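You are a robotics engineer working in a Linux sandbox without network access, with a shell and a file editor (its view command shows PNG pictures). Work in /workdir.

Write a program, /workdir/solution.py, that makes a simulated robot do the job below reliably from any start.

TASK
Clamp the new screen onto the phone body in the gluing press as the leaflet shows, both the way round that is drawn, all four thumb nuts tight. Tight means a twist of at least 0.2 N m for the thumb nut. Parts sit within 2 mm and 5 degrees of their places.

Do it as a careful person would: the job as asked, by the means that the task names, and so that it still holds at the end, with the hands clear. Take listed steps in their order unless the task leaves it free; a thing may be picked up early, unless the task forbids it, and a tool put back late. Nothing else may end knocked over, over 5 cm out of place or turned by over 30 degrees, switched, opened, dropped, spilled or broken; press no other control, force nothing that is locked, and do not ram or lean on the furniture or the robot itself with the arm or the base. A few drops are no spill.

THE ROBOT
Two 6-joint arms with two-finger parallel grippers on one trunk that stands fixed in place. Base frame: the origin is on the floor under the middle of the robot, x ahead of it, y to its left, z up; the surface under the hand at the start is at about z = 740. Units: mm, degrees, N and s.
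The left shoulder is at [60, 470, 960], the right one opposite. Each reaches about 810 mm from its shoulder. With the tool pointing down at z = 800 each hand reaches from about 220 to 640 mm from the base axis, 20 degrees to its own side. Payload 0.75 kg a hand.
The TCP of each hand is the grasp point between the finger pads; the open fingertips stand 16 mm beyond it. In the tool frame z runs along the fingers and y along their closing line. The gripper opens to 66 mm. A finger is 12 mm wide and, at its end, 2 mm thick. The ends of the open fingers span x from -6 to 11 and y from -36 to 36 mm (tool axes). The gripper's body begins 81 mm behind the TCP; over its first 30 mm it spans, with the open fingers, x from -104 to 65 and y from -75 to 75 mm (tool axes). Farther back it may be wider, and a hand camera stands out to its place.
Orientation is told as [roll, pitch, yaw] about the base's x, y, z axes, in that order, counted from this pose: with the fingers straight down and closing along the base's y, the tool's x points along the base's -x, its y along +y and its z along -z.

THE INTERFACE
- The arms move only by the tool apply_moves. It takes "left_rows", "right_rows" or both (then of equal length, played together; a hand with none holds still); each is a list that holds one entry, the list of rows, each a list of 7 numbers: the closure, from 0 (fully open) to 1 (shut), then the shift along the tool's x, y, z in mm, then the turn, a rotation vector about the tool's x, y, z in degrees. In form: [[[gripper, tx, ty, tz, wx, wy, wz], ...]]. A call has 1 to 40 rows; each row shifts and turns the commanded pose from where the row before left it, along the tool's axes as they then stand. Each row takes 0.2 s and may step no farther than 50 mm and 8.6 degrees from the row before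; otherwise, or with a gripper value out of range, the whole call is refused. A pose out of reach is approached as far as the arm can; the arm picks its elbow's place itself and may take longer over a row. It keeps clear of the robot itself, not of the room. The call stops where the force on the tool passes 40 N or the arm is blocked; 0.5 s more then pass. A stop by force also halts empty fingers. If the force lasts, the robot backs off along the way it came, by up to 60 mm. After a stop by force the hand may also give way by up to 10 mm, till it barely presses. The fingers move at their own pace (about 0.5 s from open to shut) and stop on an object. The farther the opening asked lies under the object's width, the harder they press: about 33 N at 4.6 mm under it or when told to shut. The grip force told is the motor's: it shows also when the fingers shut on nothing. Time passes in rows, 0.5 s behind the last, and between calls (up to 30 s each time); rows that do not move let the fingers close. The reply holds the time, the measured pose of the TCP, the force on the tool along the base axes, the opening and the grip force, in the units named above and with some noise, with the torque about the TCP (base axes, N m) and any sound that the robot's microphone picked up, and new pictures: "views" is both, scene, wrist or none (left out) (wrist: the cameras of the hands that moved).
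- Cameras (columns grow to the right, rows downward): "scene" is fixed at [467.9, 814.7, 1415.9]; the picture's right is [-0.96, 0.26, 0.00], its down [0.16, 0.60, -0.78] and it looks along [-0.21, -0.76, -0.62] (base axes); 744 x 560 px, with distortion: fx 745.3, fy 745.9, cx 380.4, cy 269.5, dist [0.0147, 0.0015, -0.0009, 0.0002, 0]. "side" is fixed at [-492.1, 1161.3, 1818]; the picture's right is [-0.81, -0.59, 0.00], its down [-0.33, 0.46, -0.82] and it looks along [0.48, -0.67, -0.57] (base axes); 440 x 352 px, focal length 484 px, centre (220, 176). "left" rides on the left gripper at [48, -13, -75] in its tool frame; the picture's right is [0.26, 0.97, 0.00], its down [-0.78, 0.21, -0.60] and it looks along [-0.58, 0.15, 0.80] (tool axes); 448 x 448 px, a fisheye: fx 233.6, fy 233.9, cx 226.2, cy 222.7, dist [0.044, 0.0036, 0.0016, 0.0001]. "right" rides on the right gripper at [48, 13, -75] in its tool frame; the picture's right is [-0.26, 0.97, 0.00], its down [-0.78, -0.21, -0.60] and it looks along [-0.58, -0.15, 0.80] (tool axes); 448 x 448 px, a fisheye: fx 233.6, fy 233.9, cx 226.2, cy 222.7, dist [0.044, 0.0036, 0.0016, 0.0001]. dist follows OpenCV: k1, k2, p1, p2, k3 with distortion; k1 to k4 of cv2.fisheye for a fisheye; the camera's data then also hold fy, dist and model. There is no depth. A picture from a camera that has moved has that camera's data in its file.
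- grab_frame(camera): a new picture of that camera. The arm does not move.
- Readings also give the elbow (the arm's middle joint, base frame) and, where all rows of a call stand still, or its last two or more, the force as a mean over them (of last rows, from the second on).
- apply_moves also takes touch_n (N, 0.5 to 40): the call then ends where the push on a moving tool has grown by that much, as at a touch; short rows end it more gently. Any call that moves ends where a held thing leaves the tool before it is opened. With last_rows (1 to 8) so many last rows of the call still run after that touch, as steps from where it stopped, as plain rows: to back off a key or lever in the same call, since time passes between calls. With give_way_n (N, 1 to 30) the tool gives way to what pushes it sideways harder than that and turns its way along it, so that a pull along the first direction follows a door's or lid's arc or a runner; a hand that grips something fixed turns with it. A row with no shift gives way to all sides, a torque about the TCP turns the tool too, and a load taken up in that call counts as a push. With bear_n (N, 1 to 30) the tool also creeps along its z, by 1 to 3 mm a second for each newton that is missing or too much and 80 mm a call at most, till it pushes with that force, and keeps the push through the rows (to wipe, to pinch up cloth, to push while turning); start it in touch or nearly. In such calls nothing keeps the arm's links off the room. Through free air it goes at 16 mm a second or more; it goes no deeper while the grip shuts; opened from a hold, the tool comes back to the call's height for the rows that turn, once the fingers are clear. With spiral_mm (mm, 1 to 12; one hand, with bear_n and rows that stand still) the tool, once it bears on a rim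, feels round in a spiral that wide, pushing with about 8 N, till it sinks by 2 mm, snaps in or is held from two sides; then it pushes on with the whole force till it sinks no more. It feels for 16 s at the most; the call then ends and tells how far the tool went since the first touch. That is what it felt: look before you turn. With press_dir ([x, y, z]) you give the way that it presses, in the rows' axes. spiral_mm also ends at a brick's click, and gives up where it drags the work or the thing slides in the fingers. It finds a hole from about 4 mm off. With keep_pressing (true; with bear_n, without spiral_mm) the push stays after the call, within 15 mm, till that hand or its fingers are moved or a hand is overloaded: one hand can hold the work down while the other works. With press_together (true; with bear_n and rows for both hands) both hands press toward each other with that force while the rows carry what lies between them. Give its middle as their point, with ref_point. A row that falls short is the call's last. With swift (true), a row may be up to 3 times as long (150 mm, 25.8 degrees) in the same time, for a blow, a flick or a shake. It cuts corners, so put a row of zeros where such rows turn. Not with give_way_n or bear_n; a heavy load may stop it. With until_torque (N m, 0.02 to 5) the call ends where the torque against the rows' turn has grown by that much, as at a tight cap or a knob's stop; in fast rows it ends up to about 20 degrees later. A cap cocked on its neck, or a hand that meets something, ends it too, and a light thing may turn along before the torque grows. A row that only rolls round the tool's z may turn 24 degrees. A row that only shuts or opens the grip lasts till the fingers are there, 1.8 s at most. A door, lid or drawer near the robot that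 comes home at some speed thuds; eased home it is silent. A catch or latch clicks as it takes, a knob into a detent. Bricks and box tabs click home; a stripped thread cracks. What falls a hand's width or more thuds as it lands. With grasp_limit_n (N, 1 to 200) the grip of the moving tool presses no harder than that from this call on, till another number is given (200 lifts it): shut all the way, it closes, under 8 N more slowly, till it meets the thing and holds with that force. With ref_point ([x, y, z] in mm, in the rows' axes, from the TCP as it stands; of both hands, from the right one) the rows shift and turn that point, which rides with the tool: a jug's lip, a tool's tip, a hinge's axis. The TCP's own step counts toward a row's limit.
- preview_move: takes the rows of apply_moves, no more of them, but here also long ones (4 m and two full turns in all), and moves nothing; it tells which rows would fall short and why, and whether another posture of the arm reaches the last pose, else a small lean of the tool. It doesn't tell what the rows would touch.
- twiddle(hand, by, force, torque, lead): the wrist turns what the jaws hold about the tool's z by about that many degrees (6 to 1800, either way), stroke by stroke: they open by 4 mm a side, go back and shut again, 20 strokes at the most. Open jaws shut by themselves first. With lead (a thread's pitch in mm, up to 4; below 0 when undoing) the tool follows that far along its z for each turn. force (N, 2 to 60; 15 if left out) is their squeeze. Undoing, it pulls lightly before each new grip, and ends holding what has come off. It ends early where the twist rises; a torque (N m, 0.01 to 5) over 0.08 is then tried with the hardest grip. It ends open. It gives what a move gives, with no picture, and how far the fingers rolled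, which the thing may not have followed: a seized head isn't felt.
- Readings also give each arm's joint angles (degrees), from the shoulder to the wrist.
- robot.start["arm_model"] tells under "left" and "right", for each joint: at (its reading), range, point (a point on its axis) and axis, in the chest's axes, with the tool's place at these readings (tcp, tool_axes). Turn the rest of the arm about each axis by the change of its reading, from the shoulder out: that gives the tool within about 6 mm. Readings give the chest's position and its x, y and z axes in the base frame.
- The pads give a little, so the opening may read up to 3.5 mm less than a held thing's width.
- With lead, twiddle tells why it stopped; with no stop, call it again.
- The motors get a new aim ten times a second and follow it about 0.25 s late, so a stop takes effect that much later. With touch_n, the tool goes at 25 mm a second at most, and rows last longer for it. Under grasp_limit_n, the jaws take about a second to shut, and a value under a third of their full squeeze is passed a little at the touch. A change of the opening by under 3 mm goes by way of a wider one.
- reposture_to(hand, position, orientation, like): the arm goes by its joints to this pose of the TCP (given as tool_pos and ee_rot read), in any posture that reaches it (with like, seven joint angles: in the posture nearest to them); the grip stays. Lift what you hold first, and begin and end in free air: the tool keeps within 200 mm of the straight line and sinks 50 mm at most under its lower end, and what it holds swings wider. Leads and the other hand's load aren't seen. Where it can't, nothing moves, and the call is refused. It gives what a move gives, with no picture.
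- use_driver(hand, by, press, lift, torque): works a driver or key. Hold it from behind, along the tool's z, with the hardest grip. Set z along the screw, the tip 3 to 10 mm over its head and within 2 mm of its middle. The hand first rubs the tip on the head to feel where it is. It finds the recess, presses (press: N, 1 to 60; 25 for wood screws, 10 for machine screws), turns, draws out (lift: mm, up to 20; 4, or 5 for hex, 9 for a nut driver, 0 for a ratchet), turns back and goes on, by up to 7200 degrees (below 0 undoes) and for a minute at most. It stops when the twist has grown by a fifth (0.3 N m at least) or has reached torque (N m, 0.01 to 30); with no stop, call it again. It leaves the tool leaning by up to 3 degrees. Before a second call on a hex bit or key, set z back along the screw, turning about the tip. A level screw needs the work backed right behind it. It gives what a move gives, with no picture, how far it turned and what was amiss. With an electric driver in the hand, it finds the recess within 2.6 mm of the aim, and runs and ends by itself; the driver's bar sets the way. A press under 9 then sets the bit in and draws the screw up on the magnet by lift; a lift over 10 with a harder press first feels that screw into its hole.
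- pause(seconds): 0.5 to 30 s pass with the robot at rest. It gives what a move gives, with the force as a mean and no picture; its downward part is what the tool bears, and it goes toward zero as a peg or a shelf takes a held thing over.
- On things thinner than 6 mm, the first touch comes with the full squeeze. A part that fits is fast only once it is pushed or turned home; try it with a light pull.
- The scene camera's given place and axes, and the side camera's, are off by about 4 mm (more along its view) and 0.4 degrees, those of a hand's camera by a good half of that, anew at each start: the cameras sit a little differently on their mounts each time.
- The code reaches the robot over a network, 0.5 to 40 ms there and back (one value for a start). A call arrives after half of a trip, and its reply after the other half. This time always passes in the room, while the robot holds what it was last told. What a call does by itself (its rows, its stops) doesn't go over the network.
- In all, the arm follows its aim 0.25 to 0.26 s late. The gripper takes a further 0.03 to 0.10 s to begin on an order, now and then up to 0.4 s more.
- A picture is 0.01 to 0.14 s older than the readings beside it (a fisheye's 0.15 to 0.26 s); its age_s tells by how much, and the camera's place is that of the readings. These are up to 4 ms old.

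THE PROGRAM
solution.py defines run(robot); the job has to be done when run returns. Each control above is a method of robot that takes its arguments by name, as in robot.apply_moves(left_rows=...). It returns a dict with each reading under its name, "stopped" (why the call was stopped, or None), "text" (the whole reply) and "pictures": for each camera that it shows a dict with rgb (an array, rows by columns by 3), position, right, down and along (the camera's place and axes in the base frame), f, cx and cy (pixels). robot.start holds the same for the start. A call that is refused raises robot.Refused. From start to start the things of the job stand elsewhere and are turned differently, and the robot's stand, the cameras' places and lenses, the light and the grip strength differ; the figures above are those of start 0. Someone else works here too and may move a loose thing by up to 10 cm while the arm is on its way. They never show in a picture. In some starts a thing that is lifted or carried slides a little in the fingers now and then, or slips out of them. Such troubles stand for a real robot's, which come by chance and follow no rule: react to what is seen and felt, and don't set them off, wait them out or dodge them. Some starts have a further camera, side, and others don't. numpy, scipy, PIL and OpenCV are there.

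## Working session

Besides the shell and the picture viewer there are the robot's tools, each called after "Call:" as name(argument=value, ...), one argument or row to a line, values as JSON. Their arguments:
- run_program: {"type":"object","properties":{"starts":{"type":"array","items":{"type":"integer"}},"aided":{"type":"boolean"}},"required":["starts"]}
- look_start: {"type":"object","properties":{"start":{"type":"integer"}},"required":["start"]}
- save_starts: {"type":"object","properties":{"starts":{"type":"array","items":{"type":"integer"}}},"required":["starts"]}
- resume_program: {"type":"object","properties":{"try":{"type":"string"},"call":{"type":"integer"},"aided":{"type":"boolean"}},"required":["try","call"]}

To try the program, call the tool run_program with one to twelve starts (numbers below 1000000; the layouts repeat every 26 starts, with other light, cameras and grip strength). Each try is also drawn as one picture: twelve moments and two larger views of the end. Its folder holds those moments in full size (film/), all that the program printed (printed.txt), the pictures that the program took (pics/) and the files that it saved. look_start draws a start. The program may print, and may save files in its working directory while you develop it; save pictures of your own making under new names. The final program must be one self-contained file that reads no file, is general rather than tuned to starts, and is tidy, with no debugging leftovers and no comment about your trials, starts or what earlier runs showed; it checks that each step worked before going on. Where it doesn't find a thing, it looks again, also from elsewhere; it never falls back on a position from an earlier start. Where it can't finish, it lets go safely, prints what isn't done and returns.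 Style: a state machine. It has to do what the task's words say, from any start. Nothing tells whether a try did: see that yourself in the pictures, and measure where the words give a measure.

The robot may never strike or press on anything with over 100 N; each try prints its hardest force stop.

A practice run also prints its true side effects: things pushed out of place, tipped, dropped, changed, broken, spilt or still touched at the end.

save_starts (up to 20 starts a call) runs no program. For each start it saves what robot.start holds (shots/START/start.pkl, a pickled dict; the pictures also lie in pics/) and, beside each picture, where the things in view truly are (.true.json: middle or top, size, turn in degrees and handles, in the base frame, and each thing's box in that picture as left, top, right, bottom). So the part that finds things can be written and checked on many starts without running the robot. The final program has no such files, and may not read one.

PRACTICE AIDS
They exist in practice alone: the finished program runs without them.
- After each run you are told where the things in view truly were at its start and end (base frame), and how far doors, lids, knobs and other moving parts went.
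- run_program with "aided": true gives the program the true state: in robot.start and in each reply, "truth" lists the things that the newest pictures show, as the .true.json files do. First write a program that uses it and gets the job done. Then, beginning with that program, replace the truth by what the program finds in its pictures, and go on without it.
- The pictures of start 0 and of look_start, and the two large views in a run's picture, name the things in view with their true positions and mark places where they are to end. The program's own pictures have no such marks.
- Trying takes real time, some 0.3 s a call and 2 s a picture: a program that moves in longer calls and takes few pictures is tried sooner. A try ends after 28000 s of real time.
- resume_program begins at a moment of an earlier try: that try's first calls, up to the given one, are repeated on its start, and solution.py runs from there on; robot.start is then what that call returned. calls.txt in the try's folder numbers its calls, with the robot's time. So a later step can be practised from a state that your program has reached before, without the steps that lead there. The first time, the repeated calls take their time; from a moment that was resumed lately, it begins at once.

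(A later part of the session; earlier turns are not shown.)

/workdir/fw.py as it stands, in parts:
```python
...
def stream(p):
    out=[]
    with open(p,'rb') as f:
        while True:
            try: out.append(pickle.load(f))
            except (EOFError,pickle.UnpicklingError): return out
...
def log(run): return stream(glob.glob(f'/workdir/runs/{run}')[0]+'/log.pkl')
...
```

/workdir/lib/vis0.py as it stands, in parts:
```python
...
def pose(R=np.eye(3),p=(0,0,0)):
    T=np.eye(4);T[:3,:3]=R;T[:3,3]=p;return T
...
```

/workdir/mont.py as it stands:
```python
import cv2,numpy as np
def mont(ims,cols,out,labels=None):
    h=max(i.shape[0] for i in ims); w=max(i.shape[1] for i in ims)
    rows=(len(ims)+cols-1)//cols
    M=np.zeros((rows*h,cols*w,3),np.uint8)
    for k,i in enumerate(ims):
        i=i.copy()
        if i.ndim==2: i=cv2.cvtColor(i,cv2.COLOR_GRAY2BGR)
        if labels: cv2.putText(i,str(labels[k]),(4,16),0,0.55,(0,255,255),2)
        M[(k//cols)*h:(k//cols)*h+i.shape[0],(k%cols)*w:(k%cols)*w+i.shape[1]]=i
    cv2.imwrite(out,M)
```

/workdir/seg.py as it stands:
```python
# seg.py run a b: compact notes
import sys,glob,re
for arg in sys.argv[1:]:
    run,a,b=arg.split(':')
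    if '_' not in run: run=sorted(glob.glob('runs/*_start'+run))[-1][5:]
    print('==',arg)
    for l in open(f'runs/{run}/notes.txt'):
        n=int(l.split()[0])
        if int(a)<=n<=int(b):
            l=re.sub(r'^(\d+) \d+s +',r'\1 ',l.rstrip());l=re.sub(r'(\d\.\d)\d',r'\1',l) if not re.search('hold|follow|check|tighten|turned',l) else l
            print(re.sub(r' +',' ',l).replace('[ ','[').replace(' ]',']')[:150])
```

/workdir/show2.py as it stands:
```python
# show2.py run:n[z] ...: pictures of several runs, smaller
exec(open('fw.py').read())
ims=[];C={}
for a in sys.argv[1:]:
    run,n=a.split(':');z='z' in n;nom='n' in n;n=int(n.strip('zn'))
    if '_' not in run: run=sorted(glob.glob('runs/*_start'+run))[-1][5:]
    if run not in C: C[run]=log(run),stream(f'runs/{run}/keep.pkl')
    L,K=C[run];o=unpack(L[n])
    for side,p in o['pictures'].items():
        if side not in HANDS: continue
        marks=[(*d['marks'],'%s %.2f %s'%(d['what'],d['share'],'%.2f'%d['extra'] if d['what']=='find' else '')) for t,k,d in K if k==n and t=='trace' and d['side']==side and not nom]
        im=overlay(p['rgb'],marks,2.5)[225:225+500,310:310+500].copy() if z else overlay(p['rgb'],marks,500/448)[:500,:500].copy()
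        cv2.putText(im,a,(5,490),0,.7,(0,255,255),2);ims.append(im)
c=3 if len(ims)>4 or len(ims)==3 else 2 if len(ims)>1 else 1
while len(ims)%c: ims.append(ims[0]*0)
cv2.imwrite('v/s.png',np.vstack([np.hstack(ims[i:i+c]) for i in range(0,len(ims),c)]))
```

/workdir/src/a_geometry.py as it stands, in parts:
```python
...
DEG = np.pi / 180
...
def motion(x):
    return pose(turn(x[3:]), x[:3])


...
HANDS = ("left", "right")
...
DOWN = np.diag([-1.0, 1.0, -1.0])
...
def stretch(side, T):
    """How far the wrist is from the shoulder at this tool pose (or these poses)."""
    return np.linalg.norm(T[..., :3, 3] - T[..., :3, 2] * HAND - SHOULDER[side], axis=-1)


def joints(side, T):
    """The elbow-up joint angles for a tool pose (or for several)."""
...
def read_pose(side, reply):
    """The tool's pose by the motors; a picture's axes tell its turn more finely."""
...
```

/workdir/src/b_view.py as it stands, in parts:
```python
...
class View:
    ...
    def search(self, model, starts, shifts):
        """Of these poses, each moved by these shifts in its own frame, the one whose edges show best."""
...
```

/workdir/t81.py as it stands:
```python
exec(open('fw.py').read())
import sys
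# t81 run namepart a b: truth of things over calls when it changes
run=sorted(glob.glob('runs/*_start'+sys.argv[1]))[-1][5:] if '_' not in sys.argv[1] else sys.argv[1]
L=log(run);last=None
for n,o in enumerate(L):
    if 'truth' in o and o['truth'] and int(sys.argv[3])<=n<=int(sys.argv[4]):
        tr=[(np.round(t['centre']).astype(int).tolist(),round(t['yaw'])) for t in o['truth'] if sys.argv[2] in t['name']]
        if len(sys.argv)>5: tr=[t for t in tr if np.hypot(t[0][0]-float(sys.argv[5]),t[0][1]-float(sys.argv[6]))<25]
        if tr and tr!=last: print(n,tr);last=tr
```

View /workdir/v/s.png

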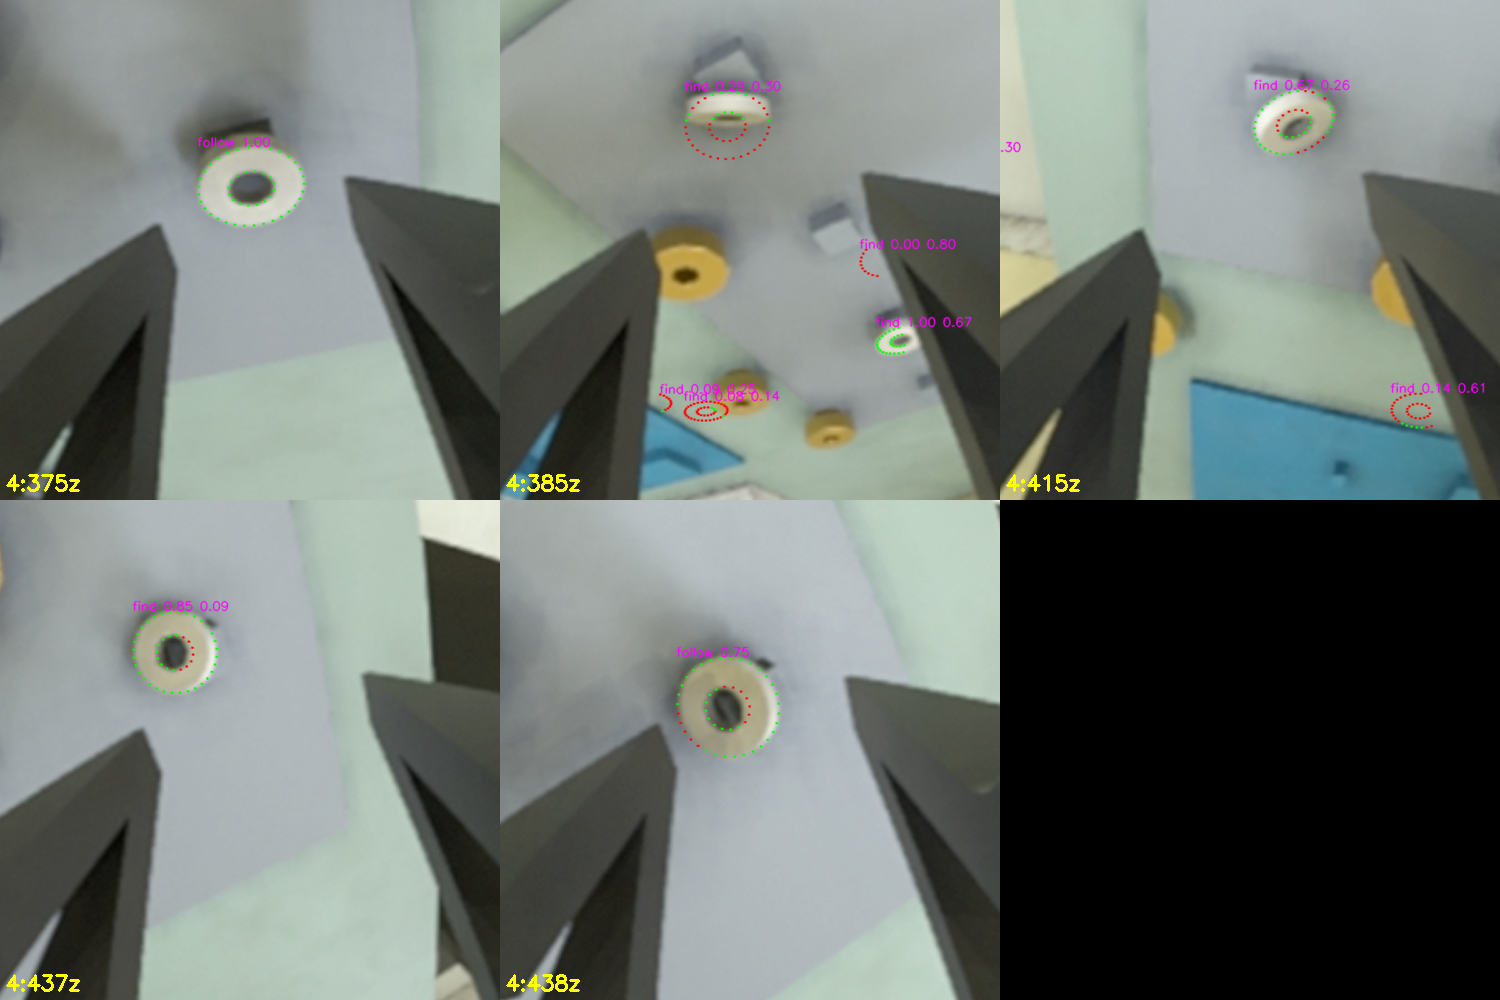

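```bash
cd /workdir && ls -la runs/*/log.pkl | awk '{print $5, $9}' | tail -30; ls runs/*/snap.pkl | tail; for d in runs/020*; do echo $d $(stat -c %y $d/notes.txt | cut -c12-19); done
```

```text
13866732 runs/009_start8/log.pkl
4007749 runs/010_start24/log.pkl
15007713 runs/011_start16/log.pkl
14903938 runs/011_start21/log.pkl
6166763 runs/011_start24/log.pkl
22464184 runs/011_start3/log.pkl
1945482 runs/012_start21/log.pkl
1841165 runs/013_start21/log.pkl
38780285 runs/014_start13/log.pkl
30613298 runs/014_start16/log.pkl
32588977 runs/014_start21/log.pkl
26342717 runs/014_start24/log.pkl
29197227 runs/014_start8/log.pkl
1395529 runs/015_start0/log.pkl
40588465 runs/016_start24/log.pkl
1842389 runs/017_start21/log.pkl
1768486 runs/017_start3/log.pkl
14222788 runs/018_start1/log.pkl
36133055 runs/018_start12/log.pkl
27075002 runs/018_start20/log.pkl
35773221 runs/018_start24/log.pkl
28468391 runs/018_start4/log.pkl
23282829 runs/018_start9/log.pkl
22199823 runs/019_start10/log.pkl
35283137 runs/019_start11/log.pkl
39037263 runs/019_start14/log.pkl
36888281 runs/019_start15/log.pkl
16681935 runs/019_start22/log.pkl
38523268 runs/020_start15/log.pkl
36718960 runs/020_start4/log.pkl
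runs/018_start9/snap.pkl
runs/019_start10/snap.pkl
runs/019_start11/snap.pkl
runs/019_start14/snap.pkl
runs/019_start15/snap.pkl
runs/019_start22/snap.pkl
runs/019_start23/snap.pkl
runs/020_start14/snap.pkl
runs/020_start15/snap.pkl
runs/020_start4/snap.pkl
runs/020_start0 08:46:02
runs/020_start1 08:47:12
runs/020_start10 08:44:50
runs/020_start11 08:51:14
runs/020_start12 08:47:25
runs/020_start14 09:01:02
runs/020_start15 08:24:48
runs/020_start19 08:49:26
runs/020_start22 08:49:26
runs/020_start4 08:23:09
runs/020_start7 08:45:22
runs/020_start9 08:50:31
```

```bash
cd /workdir && cat > t98.py <<'EOF'
import re,glob,numpy as np
np.set_printoptions(precision=1,suppress=True,linewidth=200)
rows=[]
for f in sorted(glob.glob('runs/01[6-9]*/notes.txt')+glob.glob('runs/02*/notes.txt')):
    Ls=open(f).read().split('\n');kind=None
    for i,l in enumerate(Ls):
        if ' plan ' in l:
            kind='washer' in l
            if kind: z=float(re.search(r'\[(.*?)\]',l).group(1).split()[2]);lean=int(re.search(r'lean (\d+)',l).group(1));side=l.split('] ')[1][0]
        if kind and 'gripped' in l:
            op=float(l.split()[3]);v=np.array(re.search(r'\[(.*?)\]',l).group(1).split(),float)
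            h=Ls[i+1];hv=np.array(re.search(r'\[(.*?)\]',h).group(1).split(),float) if 'hold' in h else np.full(6,np.nan)
            rows.append((f[5:-10],l.split()[0],side,z>750 and z<758,lean,op,v,hv))
print(len(rows),sum(r[3] for r in rows))
for r in rows:
    if r[5]<17.2 or not abs(r[7][3])<6: print(*r)
A=np.array([np.r_[r[3],r[4],r[5],r[6][:3],r[7][3]] for r in rows])
for p in (0,1):
    for lo,hi in ((0,1),(1,15),(15,50)):
        a=A[(A[:,0]==p)&(A[:,1]>=lo)&(A[:,1]<hi)];print(p,lo,len(a),np.nanmean(a[:,2:],0),np.nanstd(a[:,2:],0),np.nanmean(abs(a[:,-1])).round(1))
EOF
python t98.py; grep -n "FINGER_PIECES" -B1 -A8 src/c_shapes.py | head -40
```

```text
182 127
016_start21 501 l True 21 17.0 [ 0.9 -1.1  6.4 -0.5 -0.2 -0.1] [ 0.1 -2.1  2.5 -5.2 -5.4  1.4]
016_start3 273 r True 7 14.7 [ 2.3  1.2  3.6  0.5 -0.4 -0.3] [nan nan nan nan nan nan]
018_start2 251 r True 14 18.0 [-1.2  2.3  1.9 -0.1  0.1 -0.2] [ 1.3  1.   0.8 -8.1 -0.8 -2. ]
018_start7 329 r True 21 18.1 [-0.3  1.1  0.4  0.   0.3 -0.4] [ 3.2  0.7  7.2 10.  -8.   2.9]
018_start7 373 r True 21 18.0 [ 1.3  0.9  1.2  0.1 -0.  -0.6] [ 2.6  0.2  2.1 -7.1 -2.4 -2.9]
019_start11 286 r True 0 18.0 [ 0.3  1.3  0.7  0.3 -0.5  0.1] [ 4.   1.1  2.3  6.6  0.3 -0. ]
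020_start0 378 l True 27 12.7 [ 0.4 -0.7  0.1 -0.1 -0.1  0.1] [nan nan nan nan nan nan]
020_start4 331 r True 21 17.6 [ 1.4 -0.1  1.   0.2  0.1 -0.3] [ 8.3  2.3  0.8 12.4  6.5  5.3]
020_start4 382 r True 21 12.9 [ 1.7 -0.2  1.5  0.4 -0.2 -0.2] [nan nan nan nan nan nan]
020_start4 447 r True 7 4.8 [-1.2 -1.2 -1.4 -0.4  0.4  0.3] [nan nan nan nan nan nan]
020_start9 280 l True 7 15.6 [-0.9  1.8  0.9  0.4  0.2  0.1] [ 2.  -7.   5.7 20.1  9.7 -0.5]
0 0 31 [18.6 -0.7  0.6  0.1  0.3] [0.5 0.7 0.8 0.8 0.4] 0.4
0 1 20 [18.4 -0.7  0.6 -0.9  0.7] [0.4 0.6 0.8 0.8 0.5] 0.7
0 15 4 [18.1 -0.6  0.8 -1.8  0.8] [0.5 0.5 0.6 0.2 0.9] 1.0
1 0 45 [18.3  0.1  0.2  1.   0.9] [0.4 0.8 0.7 0.8 1.8] 1.4
1 1 48 [17.9  0.   0.2  1.   0.9] [2.  1.1 1.  1.1 3.7] 2.2
1 15 34 [18.   0.6 -0.3  1.4  0. ] [1.4 0.8 0.8 1.2 3.7] 2.4
```

```bash
cd /workdir && python seg.py 15:129:136 15:216:318 | grep -v "lower\|aim\|follow press" | head -80; python t81.py 15 pad 230 340 500 -23 | tail -22 | cut -c1-100
```

```text
== 15:129:136
130 STATE check
130 check corner block 0.98 125 [0.77 -0.42 -0.52 0.45 0.22 0.36]
130 STATE choose
130 plan silicone pad [353.7 233.2 756.2] left cost 6.2 lean 27 width 58 place [0. 0.]
130 STATE approach
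131 found off by [-2.9 3.8 6.7] lean 1
131 plan silicone pad [350.7 237.1 762.9] left cost 6.2 lean 27 width 58 place [0. 0.]
131 STATE grasp
132 follow silicone pad 0.51 77 [-0.2 0.47 -1. -0.11 0.35 -0.09]
132 TROUBLE the silicone pad is not where it was
132 STATE recover
134 STATE choose
134 plan silicone pad [350.7 237.1 762.9] left cost 6.2 lean 27 width 58 place [0. 0.]
134 STATE approach
135 found off by [5.6 -1.2 -10.1] lean 0
135 plan silicone pad [356.4 235.8 752.8] left cost 6.3 lean 27 width 58 place [0. 0.]
135 STATE grasp
136 follow silicone pad 0.73 113 [-0.08 -0.05 -0.39 -0.04 0.06 0.13]
== 15:216:318
216 STATE check
216 check screen 0.96 289 [0.11 -0.63 0.56 0.17 0.54 -0.05]
216 STATE choose
216 plan silicone pad [504.2 231.0 759.9] left cost 5.5 lean 21 width 58 place [0. 0.]
216 STATE approach
217 found off by [7.3 5.6 -6.4] lean 0
217 plan silicone pad [511.6 236.6 753.4] left cost 5.8 lean 21 width 58 place [0. 0.]
217 STATE grasp
218 follow silicone pad 0.66 102 [0.9 -0.86 1.53 0.11 -1.08 -0.22]
224 gripped 57.0 [-0.1 -0.8 1.8 0.1 0.2 0.4]
225 hold silicone pad 0.93 129 [-0.7 -0.25 -1.91 0.54 1.21 0.66]
225 overhang -0.3
225 STATE insert
226 hold silicone pad 0.86 119 [-0.02 -0. 0.03 0.18 0.03 -0.04]
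227 hold silicone pad 0.80 110 [-0.23 -0.1 -0.06 -0.04 -0.08 0.21]
235 hold silicone pad 0.76 105 [0.09 -0.09 -0.14 -0.07 -0.33 0.03]
235 not in [-2.2 1.3 0.9 0.2 -0.1 -0.6]
237 hold silicone pad 0.78 108 [0.12 0.11 0.21 0.08 0.22 -0.17]
243 hold silicone pad 0.74 102 [-0.05 -0.1 0.02 -0.07 -0.11 0.19]
243 not in [-0.1 2.0 1.0 0.4 0.0 -0.6]
245 hold silicone pad 0.78 107 [-0.02 0.06 0.04 0.08 0.15 -0.07]
250 hold silicone pad 0.78 108 [-0.02 -0.1 -0.33 -0.04 -0.5 0.05]
250 not in [-1.4 0.3 1.2 -0.0 0.0 -0.5]
252 hold silicone pad 0.90 124 [0.15 0.24 0.08 0.05 -0.02 -0.3]
261 hold silicone pad 0.77 106 [-0.14 -0.26 -0.18 -0.03 -0.19 0.26]
261 seated [-0.9 0.5 0.5 -0.1 0.1 -0.6]
264 STATE check
264 check silicone pad 0.78 113 [1.68 2.77 1.29 0.82 1.1 0.3]
265 check silicone pad 0.76 112 [1.81 2.75 1.54 0.61 1.45 0.22]
266 check silicone pad 0.03 4 [0.01 -2.92 -1.13 0.08 0.1 -4.23]
266 STATE seek
267 in place? [0. 0.]
267 check silicone pad 0.74 91 [0.98 0.46 3.75 1.11 0.31 0.15]
267 STATE choose
267 plan silicone pad [493.1 -22.4 774.9] right cost 5.0 lean 14 width 58 place [0. 0.]
267 STATE approach
269 found off by [3.1 -0.4 -2.4] lean 0
269 plan silicone pad [496.3 -22.8 772.4] right cost 2.2 lean 14 width 58 place [0. 0.]
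269 STATE grasp
270 follow silicone pad 0.36 56 [-0.72 0.16 -1.3 -0.56 -0.08 -0.71]
270 TROUBLE the silicone pad is not where it was
270 STATE recover
272 STATE choose
272 plan silicone pad [496.3 -22.8 772.4] right cost 2.7 lean 14 width 58 place [0. 0.]
272 STATE approach
273 found off by [0.3 1.8 -0.8] lean 0
273 plan silicone pad [496.6 -21.0 771.6] right cost 2.8 lean 14 width 58 place [0. 0.]
273 STATE grasp
274 follow silicone pad 0.69 104 [-0.71 0.34 -2.34 -0.12 -0.09 0.55]
295 gripped 0.0 [-3.8 8.0 -24.4 1.5 1.6 0.1]
295 TROUBLE the fingers missed the silicone pad
295 STATE recover
297 STATE choose
297 plan silicone pad [496.2 -21.7 770.0] right cost 5.4 lean 7 width 58 place [0. 0.]
297 STATE approach
298 found off by [0.9 0.1 0.7] lean 0
298 plan silicone pad [497.1 -21.6 770.8] right cost 5.5 lean 7 width 58 place [0. 0.]
298 STATE grasp
299 follow silicone pad 0.89 117 [0.07 0.61 -0.68 -0.31 0.07 0.05]
312 gripped 0.0 [-0.4 1.1 -4.1 0.0 0.0 0.0]
247 [([500, -23, 756], 92), ([501, -23, 773], -88)]
249 [([500, -23, 756], 92), ([501, -22, 773], -88)]
251 [([500, -23, 756], 92), ([500, -22, 791], -89)]
252 [([500, -23, 756], 92), ([502, -24, 790], -89)]
253 [([500, -23, 756], 92), ([502, -24, 785], -89)]
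255 [([500, -23, 756], 92), ([502, -25, 787], -89)]
256 [([500, -23, 756], 92), ([503, -25, 788], -89)]
257 [([500, -23, 756], 92), ([501, -24, 779], -89)]
258 [([500, -23, 756], 92), ([501, -23, 773], -89)]
259 [([500, -23, 756], 92), ([501, -23, 773], -88)]
262 [([500, -23, 756], 92), ([503, -25, 780], -88)]
263 [([500, -23, 756], 92), ([503, -24, 773], -88)]
312 [([500, -23, 756], 92), ([500, -23, 772], -88)]
313 [([500, -23, 756], 92), ([501, -22, 772], -88)]
332 [([500, -23, 756], 92), ([499, -22, 772], -88)]
333 [([500, -23, 756], 92), ([500, -23, 800], -88)]
334 [([500, -23, 756], 92), ([501, -22, 799], -88)]
335 [([500, -23, 756], 92), ([500, -22, 782], -89)]
336 [([500, -23, 756], 92), ([501, -23, 779], -89)]
337 [([500, -23, 756], 92), ([500, -22, 773], -89)]
339 [([500, -23, 756], 92), ([500, -22, 777], -89)]
340 [([500, -23, 756], 92), ([500, -22, 772], -89)]
```

```bash
cd /workdir && python show2.py 15:131 15:132 15:263 15:266 15:269 15:270
```

```text
(no output)
```

View /workdir/v/s.png

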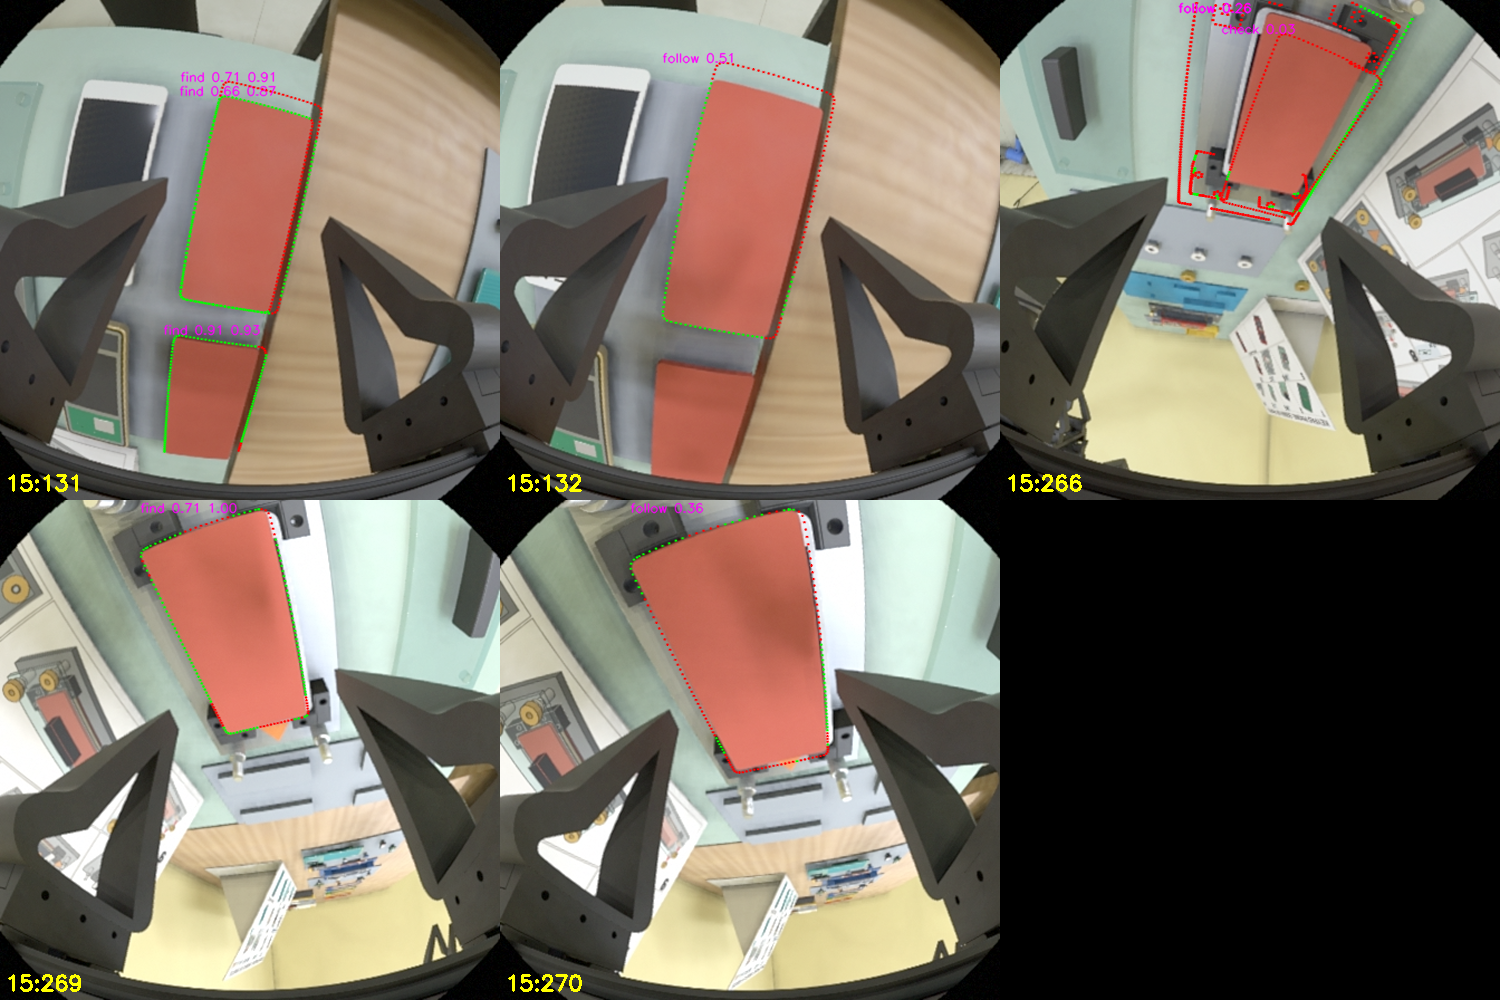

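```bash
cd /workdir && cat > t99.py <<'EOF'
exec(open('fw.py').read())
import sys
run,a,b,side=sys.argv[1],int(sys.argv[2]),int(sys.argv[3]),sys.argv[4]
L=log(run);cmd=read_pose(side,L[0])
for n in range(1,b+1):
    o=L[n];name,kw=o['call'];T=read_pose(side,o)
    if name=='reposture_to' and kw['hand']==side: cmd=pose(Rotation.from_euler('xyz',kw['orientation'],degrees=True).as_matrix()@DOWN,kw['position'])
    for r in kw.get(side+'_rows',[[]])[0]: cmd=cmd@motion(np.array(r[1:])*[1,1,1,DEG,DEG,DEG])
    if o['stopped']: cmd=T
    if n>=a: print(n,name[:5],len(kw.get(side+'_rows',[[]])[0]),np.round(o[side+'_tool_pos'],1),(joints(side,T)/DEG).round(1),'lag',((joints(side,cmd)-joints(side,T))/DEG).round(2),np.round(o[side+'_contact_force']),'%.0f'%stretch(side,T))
EOF
python t99.py 020_start15 243 264 left; python t99.py 020_start15 333 341 left;  python t99.py 020_start15 274 284 right
```

```text
Traceback (most recent call last):
  File "/workdir/t99.py", line 6, in <module>
    o=L[n];name,kw=o['call'];T=read_pose(side,o)
                               ~~~~~~~~~^^^^^^^^
  File "/workdir/src/a_geometry.py", line 200, in read_pose
    R = Rotation.from_euler("xyz", reply[side + "_ee_rot"], degrees=True).as_matrix() @ DOWN
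                                   ~~~~~^^^^^^^^^^^^^^^^^^
KeyError: 'left_ee_rot'
Traceback (most recent call last):
  File "/workdir/t99.py", line 6, in <module>
    o=L[n];name,kw=o['call'];T=read_pose(side,o)
                               ~~~~~~~~~^^^^^^^^
  File "/workdir/src/a_geometry.py", line 200, in read_pose
    R = Rotation.from_euler("xyz", reply[side + "_ee_rot"], degrees=True).as_matrix() @ DOWN
                                   ~~~~~^^^^^^^^^^^^^^^^^^
KeyError: 'left_ee_rot'
Traceback (most recent call last):
  File "/workdir/t99.py", line 6, in <module>
    o=L[n];name,kw=o['call'];T=read_pose(side,o)
                               ~~~~~~~~~^^^^^^^^
  File "/workdir/src/a_geometry.py", line 200, in read_pose
    R = Rotation.from_euler("xyz", reply[side + "_ee_rot"], degrees=True).as_matrix() @ DOWN
                                   ~~~~~^^^^^^^^^^^^^^^^^^
KeyError: 'right_ee_rot'
```

```bash
cd /workdir && sed -i "s/    o=L\[n\];name,kw=o\['call'\];T=read_pose(side,o)/    o=L[n];name,kw=o['call']\n    if side+'_ee_rot' not in o: continue\n    T=read_pose(side,o)/" t99.py && python t99.py 020_start15 243 264 left; python t99.py 020_start15 333 341 left;  python t99.py 020_start15 274 284 right
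```

```text
244 apply 3 [497.7 -13.1 808.7] [-43.6  62.2  38.3 -15.6  61.8  51.9] lag [-0.06 -2.82 -0.61 -0.05  0.03 -0.22] [ 1. -2. -3.] 589
245 apply 2 [496.8 -11.8 796.2] [-43.6  63.   39.1 -15.8  60.6  52.1] lag [ 0.05 -0.73 -0.4  -0.19 -0.    0.04] [-1.  2.  1.] 588
246 apply 2 [500.7 -13.6 796.3] [-43.5  63.6  38.  -15.7  60.3  52.4] lag [ 0.03 -1.34  0.69 -0.27 -0.83  0.01] [-3.  2. -0.] 589
247 apply 2 [500.7 -13.4 790.5] [-43.5  64.   38.5 -16.   59.4  52.2] lag [-0.02 -0.63  0.23  0.03  0.01  0.27] [ 3. -3.  8.] 589
248 apply 2 [500.5 -13.2 790.6] [-43.5  63.9  38.6 -16.   59.4  52. ] lag [-0.03 -0.36  0.07  0.05  0.05  0.42] [-3.  3.  5.] 589
249 apply 2 [500.2 -12.9 790.4] [-43.5  64.1  38.1 -16.   59.9  52. ] lag [-0.04 -0.4   0.55  0.01 -0.51  0.39] [-5.  3.  6.] 589
251 apply 3 [499.9 -12.8 809.3] [-43.4  63.   36.7 -15.9  62.9  51.8] lag [-0.1  -3.69  0.94 -0.16 -0.81  0.35] [ 1. -1. -3.] 591
252 apply 2 [501.6 -15.  808.5] [-43.4  62.9  37.2 -16.1  61.4  52.2] lag [-0.1  -3.24  1.85 -0.26 -1.01  0.47] [ 6. -7. -1.] 590
253 apply 2 [501.4 -14.2 803.3] [-43.4  63.2  37.5 -16.   61.   52.2] lag [-0.1  -3.55  1.52 -0.4  -0.96  0.48] [ 7. -7. -2.] 590
254 apply 2 [501.2 -14.  803.6] [-43.4  63.1  37.8 -16.   60.9  52.2] lag [-0.1  -3.41  1.29 -0.47 -1.07  0.45] [ 1. -0. -2.] 590
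255 apply 2 [501.1 -14.8 804.7] [-43.4  62.8  38.2 -16.4  60.4  52.5] lag [-0.12 -3.14  0.86 -0.21 -0.86  0.16] [ 6. -4. -2.] 589
256 apply 2 [501.8 -15.  806.4] [-43.5  62.8  37.9 -16.1  60.6  52.4] lag [-0.08 -3.12  1.16 -0.31 -1.24  0.23] [ 1. -1. -2.] 590
257 apply 2 [500.7 -13.9 796.4] [-43.4  63.8  37.7 -16.2  60.5  52.5] lag [-0.11 -1.69  1.37 -0.19 -1.15  0.1 ] [-3.  4.  0.] 590
258 apply 2 [500.3 -13.1 790.9] [-43.4  64.1  38.  -16.3  60.   52.6] lag [-0.14 -1.02  1.   -0.08 -0.65  0.02] [-0.  1.  4.] 589
259 apply 2 [500.3 -12.9 790.6] [-43.4  64.   38.3 -16.4  59.8  52.2] lag [-0.16 -0.74  0.7  -0.01 -0.4   0.48] [-3.  2.  4.] 589
260 apply 2 [500.2 -12.7 790.5] [-43.4  63.9  38.5 -16.2  59.6  52.1] lag [-0.12 -0.47  0.51 -0.17 -0.28  0.56] [-4.  4.  6.] 589
262 apply 1 [502.6 -14.8 798.3] [-43.4  63.8  37.3 -16.1  60.4  52. ] lag [-0.04 -2.07  1.94 -0.27 -1.46  0.4 ] [ 2. -1.  0.] 590
263 apply 1 [503.  -14.4 796.3] [-43.4  63.9  37.5 -16.   60.   52. ] lag [-0.03 -2.16  1.74 -0.42 -1.11  0.31] [ 2. -3.  1.] 590
264 apply 4 [502.8 -14.6 833.7] [-43.4  60.7  36.8 -15.6  63.3  51.2] lag [-0.03 -2.34 -1.11  0.05  0.37 -0.25] [ 0. -0. -2.] 591
333 apply 4 [500.7 -20.3 814.5] [-42.5  60.5  42.5 -22.5  56.4  54.9] lag [-0.14 -3.14 -0.02 -0.14  0.06  0.05] [ 5. -5. -5.] 583
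334 apply 2 [500.7 -20.2 813.6] [-42.5  60.6  42.3 -22.3  56.5  55.2] lag [-0.09 -1.    0.05 -0.38 -0.24  0.26] [-1.  1. -1.] 584
335 apply 3 [499.9 -19.8 796.7] [-42.5  62.2  42.4 -22.8  55.4  55.9] lag [ 0.02 -1.17  0.07 -0.55 -0.37  0.28] [-5.  4.  0.] 584
336 apply 2 [501.9 -20.2 793.4] [-42.3  62.9  41.7 -23.5  55.3  56.6] lag [ 0.   -1.92  0.77 -0.41 -1.02  0.26] [-2.  3. -0.] 585
337 apply 2 [500.7 -19.5 787.5] [-42.3  63.5  41.7 -23.5  55.2  56.8] lag [ 0.03 -1.38  0.74 -0.38 -0.94  0.07] [-1.  1.  0.] 585
339 apply 1 [500.9 -19.6 791.1] [-42.3  63.4  41.  -23.2  56.   56.5] lag [-0.02 -2.21  1.38 -0.74 -1.41  0.56] [-5.  4. -1.] 585
340 apply 1 [500.8 -20.2 791.5] [-42.3  63.4  40.9 -23.5  56.   56.8] lag [-0.04 -2.26  1.49 -0.48 -1.44  0.25] [-2.  0.  1.] 586
341 apply 4 [499.9 -21.  827.9] [-42.3  60.5  39.8 -22.9  59.8  55.3] lag [-0.03 -2.99 -0.02 -0.   -0.29 -0.12] [ 2. -2. -2.] 587
274 apply 3 [499.  -23.  801.4] [ 42.6  62.3  37.6   9.9  69.6 127. ] lag [-0.29  0.03 -2.21 -0.    1.34 -0.14] [-2. -1.  1.] 590
275 apply 1 [497.6 -23.6 790.2] [ 42.6  63.5  37.4  10.1  69.3 126.4] lag [-0.39 -0.69 -1.19  0.1   0.39 -0.55] [-5. -5.  2.] 590
276 apply 2 [499.5 -23.3 790.9] [ 42.5  63.5  37.2  10.1  69.1 126.2] lag [-0.37 -0.74 -0.99  0.14  0.08 -0.66] [-3. -4.  1.] 590
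277 apply 2 [501.1 -21.8 791. ] [ 42.5  63.6  37.1  10.1  68.5 126. ] lag [-0.37 -0.82 -0.9   0.07  0.44 -0.46] [2. 2. 0.] 590
278 apply 2 [499.6 -23.8 784.7] [ 42.4  63.9  37.7  10.3  68.2 125.8] lag [-0.3  -0.03 -1.53 -0.04  0.74 -0.29] [-5. -4.  4.] 590
279 apply 2 [500.7 -23.5 793.3] [ 42.4  63.1  37.6  10.2  68.7 125.8] lag [-0.2  -2.17 -1.25 -0.14  0.94  0.  ] [ 5.  5. -2.] 590
280 apply 2 [501.7 -22.6 798.2] [ 42.4  63.1  36.8  10.1  69.4 125.8] lag [-0.04 -2.1  -0.46 -0.08 -0.26  0.02] [-2. -1. -1.] 591
281 apply 2 [503.1 -21.7 798.1] [ 42.4  62.9  37.1  10.1  68.6 125.8] lag [-0.02 -1.99 -0.76 -0.04  0.27  0.02] [ 1.  2. -2.] 590
282 apply 2 [501.1 -23.8 789. ] [ 42.4  63.2  38.2  10.   67.8 126. ] lag [-0.07 -0.13 -1.86  0.11  1.07 -0.12] [-1. -0.  0.] 589
283 apply 2 [500.2 -24.  787.8] [ 42.4  63.7  37.4   9.9  68.6 125.9] lag [-0.1  -0.47 -1.09  0.13  0.27 -0.09] [-7. -5.  2.] 590
284 apply 2 [500.  -24.2 784.4] [ 42.4  63.8  37.9  10.1  68.  126.1] lag [-0.07 -0.11 -1.51 -0.01  0.83 -0.22] [ 0. -1.  4.] 590
```

```bash
cd /workdir && cat > t100.py <<'EOF'
exec(open('fw.py').read())
rows=[]
for f in sorted(glob.glob('runs/01[89]*/log.pkl')+glob.glob('runs/02*/log.pkl')):
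    L=[{k:v for k,v in o.items()} for o in stream(f)]
    L=[(n,o) for n,o in enumerate(L) if 'left_ee_rot' in o]
    for (n0,a),(n1,b),(n2,c) in zip(L,L[1:],L[2:]):
        for side in HANDS:
            rb,rc=(o['call'][1].get(side+'_rows',[[]])[0] for o in (b,c))
            if 1<=len(rb)<=2 and len(rc)==1 and 'grasp_limit_n' in c['call'][1] and 'grasp_limit_n' not in b['call'][1] and rb[0][0]==1 and rc[0][0]<1:
                p0,p1,p2=(np.array(o[side+'_tool_pos']) for o in (a,b,c))
                rows.append((stretch(side,read_pose(side,a)),b[side+'_opening'],*(p1-p0),*(p2-p0)))
A=np.array(rows);print(len(A))
for lo,hi in ((0,540),(540,570),(570,583),(583,590),(590,610)):
    a=A[(A[:,0]>=lo)&(A[:,0]<hi)]
    print(lo,hi,len(a),'relax dz pct',np.percentile(a[:,4],[5,50,80,95,100]).round(1),'lat',np.percentile(np.hypot(a[:,2],a[:,3]),[50,95,100]).round(1),'after open dz',np.percentile(a[:,7],[0,5,50,95,100]).round(1))
EOF
python t100.py
```

```text
146
0 540 37 relax dz pct [-0.   0.2  0.4  1.   1.3] lat [0.2 0.9 1.1] after open dz [-1.3 -0.8  0.3  1.6  2.1]
540 570 20 relax dz pct [-0.   0.1  0.2  0.4  2.1] lat [0.1 0.5 1.1] after open dz [-0.3 -0.2  0.1  0.8  1.6]
570 583 22 relax dz pct [-0.3  0.1  0.3  0.5  5.3] lat [0.1 1.3 2.1] after open dz [-2.3 -1.1  0.2  0.6  2.1]
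583 590 39 relax dz pct [-0.1  0.4  1.7  3.1  7.8] lat [0.3 1.1 3.2] after open dz [-3.7 -0.2  0.6  4.   5.8]
590 610 28 relax dz pct [-0.1  0.1  0.9  3.4  9.1] lat [0.2 1.7 1.7] after open dz [-3.9 -2.7  0.2  3.   4. ]
```

```bash
cd /workdir && cat > t101.py <<'EOF'
exec(open('fw.py').read())
import re
rows=[];low=[]
for f in sorted(glob.glob('runs/01[89]*/log.pkl')+glob.glob('runs/02*/log.pkl')):
    L=stream(f);Ls=open(f.replace('log.pkl','notes.txt')).read().split('\n')
    def st(n):
        o=L[n];side=[s for s in HANDS if s+'_rows' in o['call'][1]]
        return stretch(side[0],read_pose(side[0],o)) if side and side[0]+'_ee_rot' in o else np.nan
    vec=lambda l:np.array(re.search(r'\[(.*?)\]',l).group(1).split(),float)
    for a,b in zip(Ls,Ls[1:]):
        if ' aim ' in a and ' aim ' in b and int(b.split()[3])==int(a.split()[3])+1:
            rows.append((st(int(b.split()[0])),np.hypot(*vec(a)[:2]),np.hypot(*vec(b)[:2]),abs(float(b.split()[-1])-float(a.split()[-1]))))
        if ' aim ' in a and ' lower' in b: last=np.hypot(*vec(a)[:2]);h=float(a.split()[-1])
        if ' lower' in a and ' lower' not in b and 'last' in dir() and last is not None:
            if last<1.5 and float(a.split()[4])<1 and h>3: low.append((st(int(a.split()[0])),np.hypot(*vec(a)),-float(a.split()[4])))
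            last=None
A=np.array(rows);B=np.array(low)
for lo,hi in ((0,540),(540,570),(570,580),(580,586),(586,591),(591,610)):
    a=A[(A[:,0]>=lo)&(A[:,0]<hi)];b=B[(B[:,0]>=lo)&(B[:,0]<hi)]
    print(lo,hi,len(a),'before',np.percentile(a[:,1],[50,90]).round(1),'after',np.percentile(a[:,2],[50,90]).round(1),'|dz|',np.percentile(a[:,3],[50,90]).round(1),'| lower',len(b),'lat',np.percentile(b[:,1],[50,90]).round(1),'over',np.percentile(b[:,2],[50,90]).round(1))
EOF
python t101.py
```

```text
0 540 304 before [2.8 4.8] after [1.3 2.4] |dz| [0.8 2.2] | lower 119 lat [1.2 2.1] over [0.4 1.8]
540 570 77 before [2.3 4.2] after [1.1 1.9] |dz| [0.9 2.8] | lower 16 lat [1.3 1.9] over [0. 3.]
570 580 62 before [2.  3.7] after [1.3 2. ] |dz| [1.  3.2] | lower 6 lat [0.9 1.4] over [0.6 1.5]
580 586 67 before [2.4 4.3] after [1.  2.1] |dz| [0.9 3.4] | lower 10 lat [1.  2.1] over [1.6 3.8]
586 591 107 before [2. 4.] after [1.2 2. ] |dz| [0.9 4.7] | lower 13 lat [1.3 2.1] over [0.8 2.4]
591 610 68 before [2.2 4.9] after [1.1 2.2] |dz| [ 2.  11.4] | lower 3 lat [1.1 1.4] over [1.3 1.7]
```

```bash
cd /workdir && cat >> t98.py <<'EOF'
print('--')
ov={}
for f in sorted(glob.glob('runs/01[6-9]*/notes.txt')+glob.glob('runs/02*/notes.txt')):
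    last=None
    for l in open(f):
        if 'gripped' in l: last=l.split()[0]
        if 'overhang' in l: ov[f[5:-10],last]=float(l.split()[3])
B=np.array([(ov.get((r[0],r[1]),np.nan),abs(r[7][3]),abs(r[6][1]),r[6][2],r[4],abs(r[6][0]),np.abs(r[7][:3]).max()) for r in rows if r[3]])
B=B[~np.isnan(B).any(1)]
for name,c,edges in (('overhang',0,(-3,1,2,3,4,5,12)),('|y|',2,(0,.5,1,1.5,5)),('z',3,(-3,0,.7,1.4,2,9)),('|x|',5,(0,.5,1,1.5,5))):
    print(name,[(lo,int(((B[:,c]>=lo)&(B[:,c]<hi)).sum()),np.percentile(B[(B[:,c]>=lo)&(B[:,c]<hi),1],[50,90]).round(1).tolist()) for lo,hi in zip(edges,edges[1:]) if ((B[:,c]>=lo)&(B[:,c]<hi)).any()])
EOF
python t98.py | sed -n '/--/,$p'; grep -n "FINGER_PIECES\|def fingers" -A3 src/c_shapes.py src/b_view.py | head -30
```

```text
--
overhang [(-3, 3, [0.9, 1.8]), (1, 8, [0.5, 7.1]), (2, 19, [0.7, 2.0]), (3, 23, [0.8, 2.4]), (4, 28, [1.5, 4.1]), (5, 30, [1.7, 5.3])]
|y| [(0, 55, [1.4, 3.7]), (0.5, 27, [0.5, 2.3]), (1, 15, [3.1, 6.0]), (1.5, 14, [0.7, 7.1])]
z [(-3, 5, [1.3, 3.4]), (0, 37, [1.2, 2.9]), (0.7, 28, [1.9, 6.8]), (1.4, 24, [1.6, 4.5]), (2, 16, [0.4, 2.0])]
|x| [(0, 53, [0.9, 3.8]), (0.5, 23, [0.8, 4.3]), (1, 19, [1.8, 7.3]), (1.5, 16, [1.3, 3.7])]
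src/b_view.py:11:FINGER_PIECES = (
src/b_view.py-12-    np.array([(-2, 0, 16.3), (7, 0, 16.8), (7.5, 2.4, 16.8), (-2, 2.2, 16.3), (9.2, 4.7, 12), (15.7, 18.1, -20),
src/b_view.py-13-              (17, 22, -36), (17, 5, -36), (-27, 6.6, -55), (-27, 26, -55)]),
src/b_view.py-14-    np.array([(x, y, z) for x, z, _ in ring(10, 0, 10, (17.5, -45)) for y in (4.5, 28)]),
--
src/b_view.py:19:def fingers(opening):
src/b_view.py:20:    return [(piece + (0, opening / 2, 0)) * (1, s, 1) for piece in FINGER_PIECES for s in (1, -1)]
src/b_view.py-21-
src/b_view.py-22-
src/b_view.py-23-def grown(image, by):
```

```bash
cd /workdir && python seg.py 19:22:47 19:512:521 | grep -v "lower\|aim" | head -60; python seg.py 11:281:345 | grep -v "lower\|aim\|follow press" | head -50
```

```text
== 19:22:47
22 hold corner block 0.96 109 [0.02 0.08 0.09 0.06 -0.01 -0.05]
22 follow press 0.88 158 [-3.6 -0.25 -0.14 -0.19 -0.32 0.37]
23 hold corner block 0.87 98 [-0. 0.02 0.03 0.01 0.02 0.]
23 follow press 0.89 158 [-0.38 0.3 0.96 -0.13 0.04 0.06]
31 seated [0.8 0.3 -0.6 0.2 -0.2 0.3]
34 STATE check
34 follow press 0.93 223 [0.13 -0.49 -0.34 -0.03 -0.14 0.15]
34 check corner block 0.98 167 [0.84 0.13 0.37 0.65 0.32 -0.4]
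34 STATE choose
34 plan corner block [264.6 -111.4 742.] left cost 1.7 lean 7 width 13 place [-63.4 -29.4]
34 STATE approach
37 STATE seek
38 follow press 0.85 206 [1.91 2.11 1.08 0.05 0.19 -0.42]
38 STATE choose
38 plan corner block [276.6 222.8 758.9] left cost 1.4 lean 7 width 13 place [-63.4 -29.4]
38 STATE approach
39 found off by [-1.1 10.5 5.4] lean 0
39 plan corner block [275.5 233.4 764.3] left cost 0.2 lean 0 width 13 place [-63.4 -29.4]
39 STATE grasp
40 follow corner block 0.48 85 [-0.45 1.52 -0.26 0.18 0.15 -0.03]
40 TROUBLE the corner block is not where it was
40 STATE recover
42 STATE choose
42 plan corner block [275.5 233.4 764.3] left cost 0.6 lean 0 width 29 place [-63.4 29.4]
42 STATE approach
43 STATE seek
44 follow press 0.89 94 [-1.24 -0.64 -0.68 -0.02 0.12 -0.]
45 follow press 0.78 14 [-0.41 0.37 -0.26 -0. 0.05 0.09]
46 follow press 0.85 144 [0.52 -0.02 0.24 0.05 0.01 -0.12]
46 STATE choose
46 plan corner block [275.7 -104.6 742.] left cost 2.0 lean 14 width 29 place [-63.4 29.4]
46 STATE approach
47 found off by [-1.7 -1.1 1.0] lean 0
47 plan corner block [273.9 -105.8 743.0] left cost 2.2 lean 14 width 29 place [-63.4 29.4]
47 STATE grasp
== 19:512:521
513 gripped 26.0 [0.6 2.3 1.1 0.0 -0.0 0.7]
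514 hold thumb nut 1.00 51 [-0.2 -0.3 1.21 -0.15 0.16 -0.]
514 overhang -0.5
514 STATE insert
515 hold thumb nut 0.86 44 [-0.23 -0.13 0.38 0.3 -0.34 0.01]
515 follow press 0.51 135 [-2.09 1.11 0.4 0.32 -0.03 0.4]
516 hold thumb nut 0.86 44 [-0.14 -0.12 0.19 -0.15 0.13 -0.]
516 follow press 0.47 110 [0.33 0.03 0.15 0.09 -0.1 -0.01]
519 stopped stopped in row 2 (right hand): the force on the tool passed its limit at 40 N (the readings are from after the stop); the commanded pose i
519 TROUBLE the right arm was stopped: stopped in row 2 (right hand): the force on the tool passed its limit at 40 N (the readings are from after the 
519 STATE recover
== 11:281:345
287 gripped 18.6 [-0.7 0.5 1.0 0.0 0.0 0.]
288 hold washer 0.84 42 [1.59 0.35 1.44 0.49 -0.22 0.]
288 overhang 2.9
288 STATE insert
289 hold washer 0.90 44 [-0.2 -0.1 0.39 -0.5 -0.55 0.]
290 hold washer 0.92 45 [-0.04 -0.05 0.1 -0.11 0.38 -0.]
297 feel [-0.2 1.6 -3.3 0.0 -1.2 1.0]
298 feel [-0.0 1.1 -1.4 0.6 -0.5 0.6]
302 hold washer 0.79 38 [-0.42 -0.09 2.67 1.88 -8.45 -0.03]
302 washer at [-0.0 -0.7 10.6] 7.8 True
302 not in [0.7 0.0 1.1 -5.8 5.1 0.2]
304 hold washer 0.77 37 [-0.12 0.05 0.29 0.4 -0.64 -0.04]
305 not in [1.3 4.5 -0.7 -3.1 2.6 -0.0]
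307 hold washer 0.79 37 [-0.01 -0.02 0.02 0.57 -0.26 -0.08]
309 not in [-0.3 0.9 -1.4 -4.2 3.6 0.0]
311 hold washer 0.72 34 [0.03 0.07 -0.05 -0.36 -0.12 0.07]
312 not in [7.8 9.0 0.1 -1.4 1.6 -0.2]
313 STATE insert
314 hold washer 0.85 39 [-0.4 -0.12 0.85 0.17 -1.87 0.05]
315 hold washer 0.84 38 [-0.09 -0. 0.3 -0.06 -0.62 0.04]
322 feel [-0.0 0.8 -0.9 -0.6 -0.8 1.1]
328 hold washer 0.82 32 [-0.21 -0.17 2.47 1.9 -6.93 -0.1]
328 washer at [0.6 0.1 11.1] 7.6 True
328 not in [-0.2 0.5 0.6 -4.5 -6.1 0.2]
330 hold washer 0.79 31 [-0.06 0.05 0.02 -0.33 -0.64 0.16]
334 not in [-3.1 -1.7 -3.6 -0.9 0.6 -0.5]
336 hold washer 0.74 29 [0.13 0.08 -0.23 -0.31 -0.37 0.13]
344 hold washer 0.77 30 [0.02 0. -0.05 0.02 -0.49 0.02]
344 washer at [0.2 1.0 11.3] 0.1 True
344 not in [-1.0 0.1 0.3 0.0 0.1 -0.3]
```

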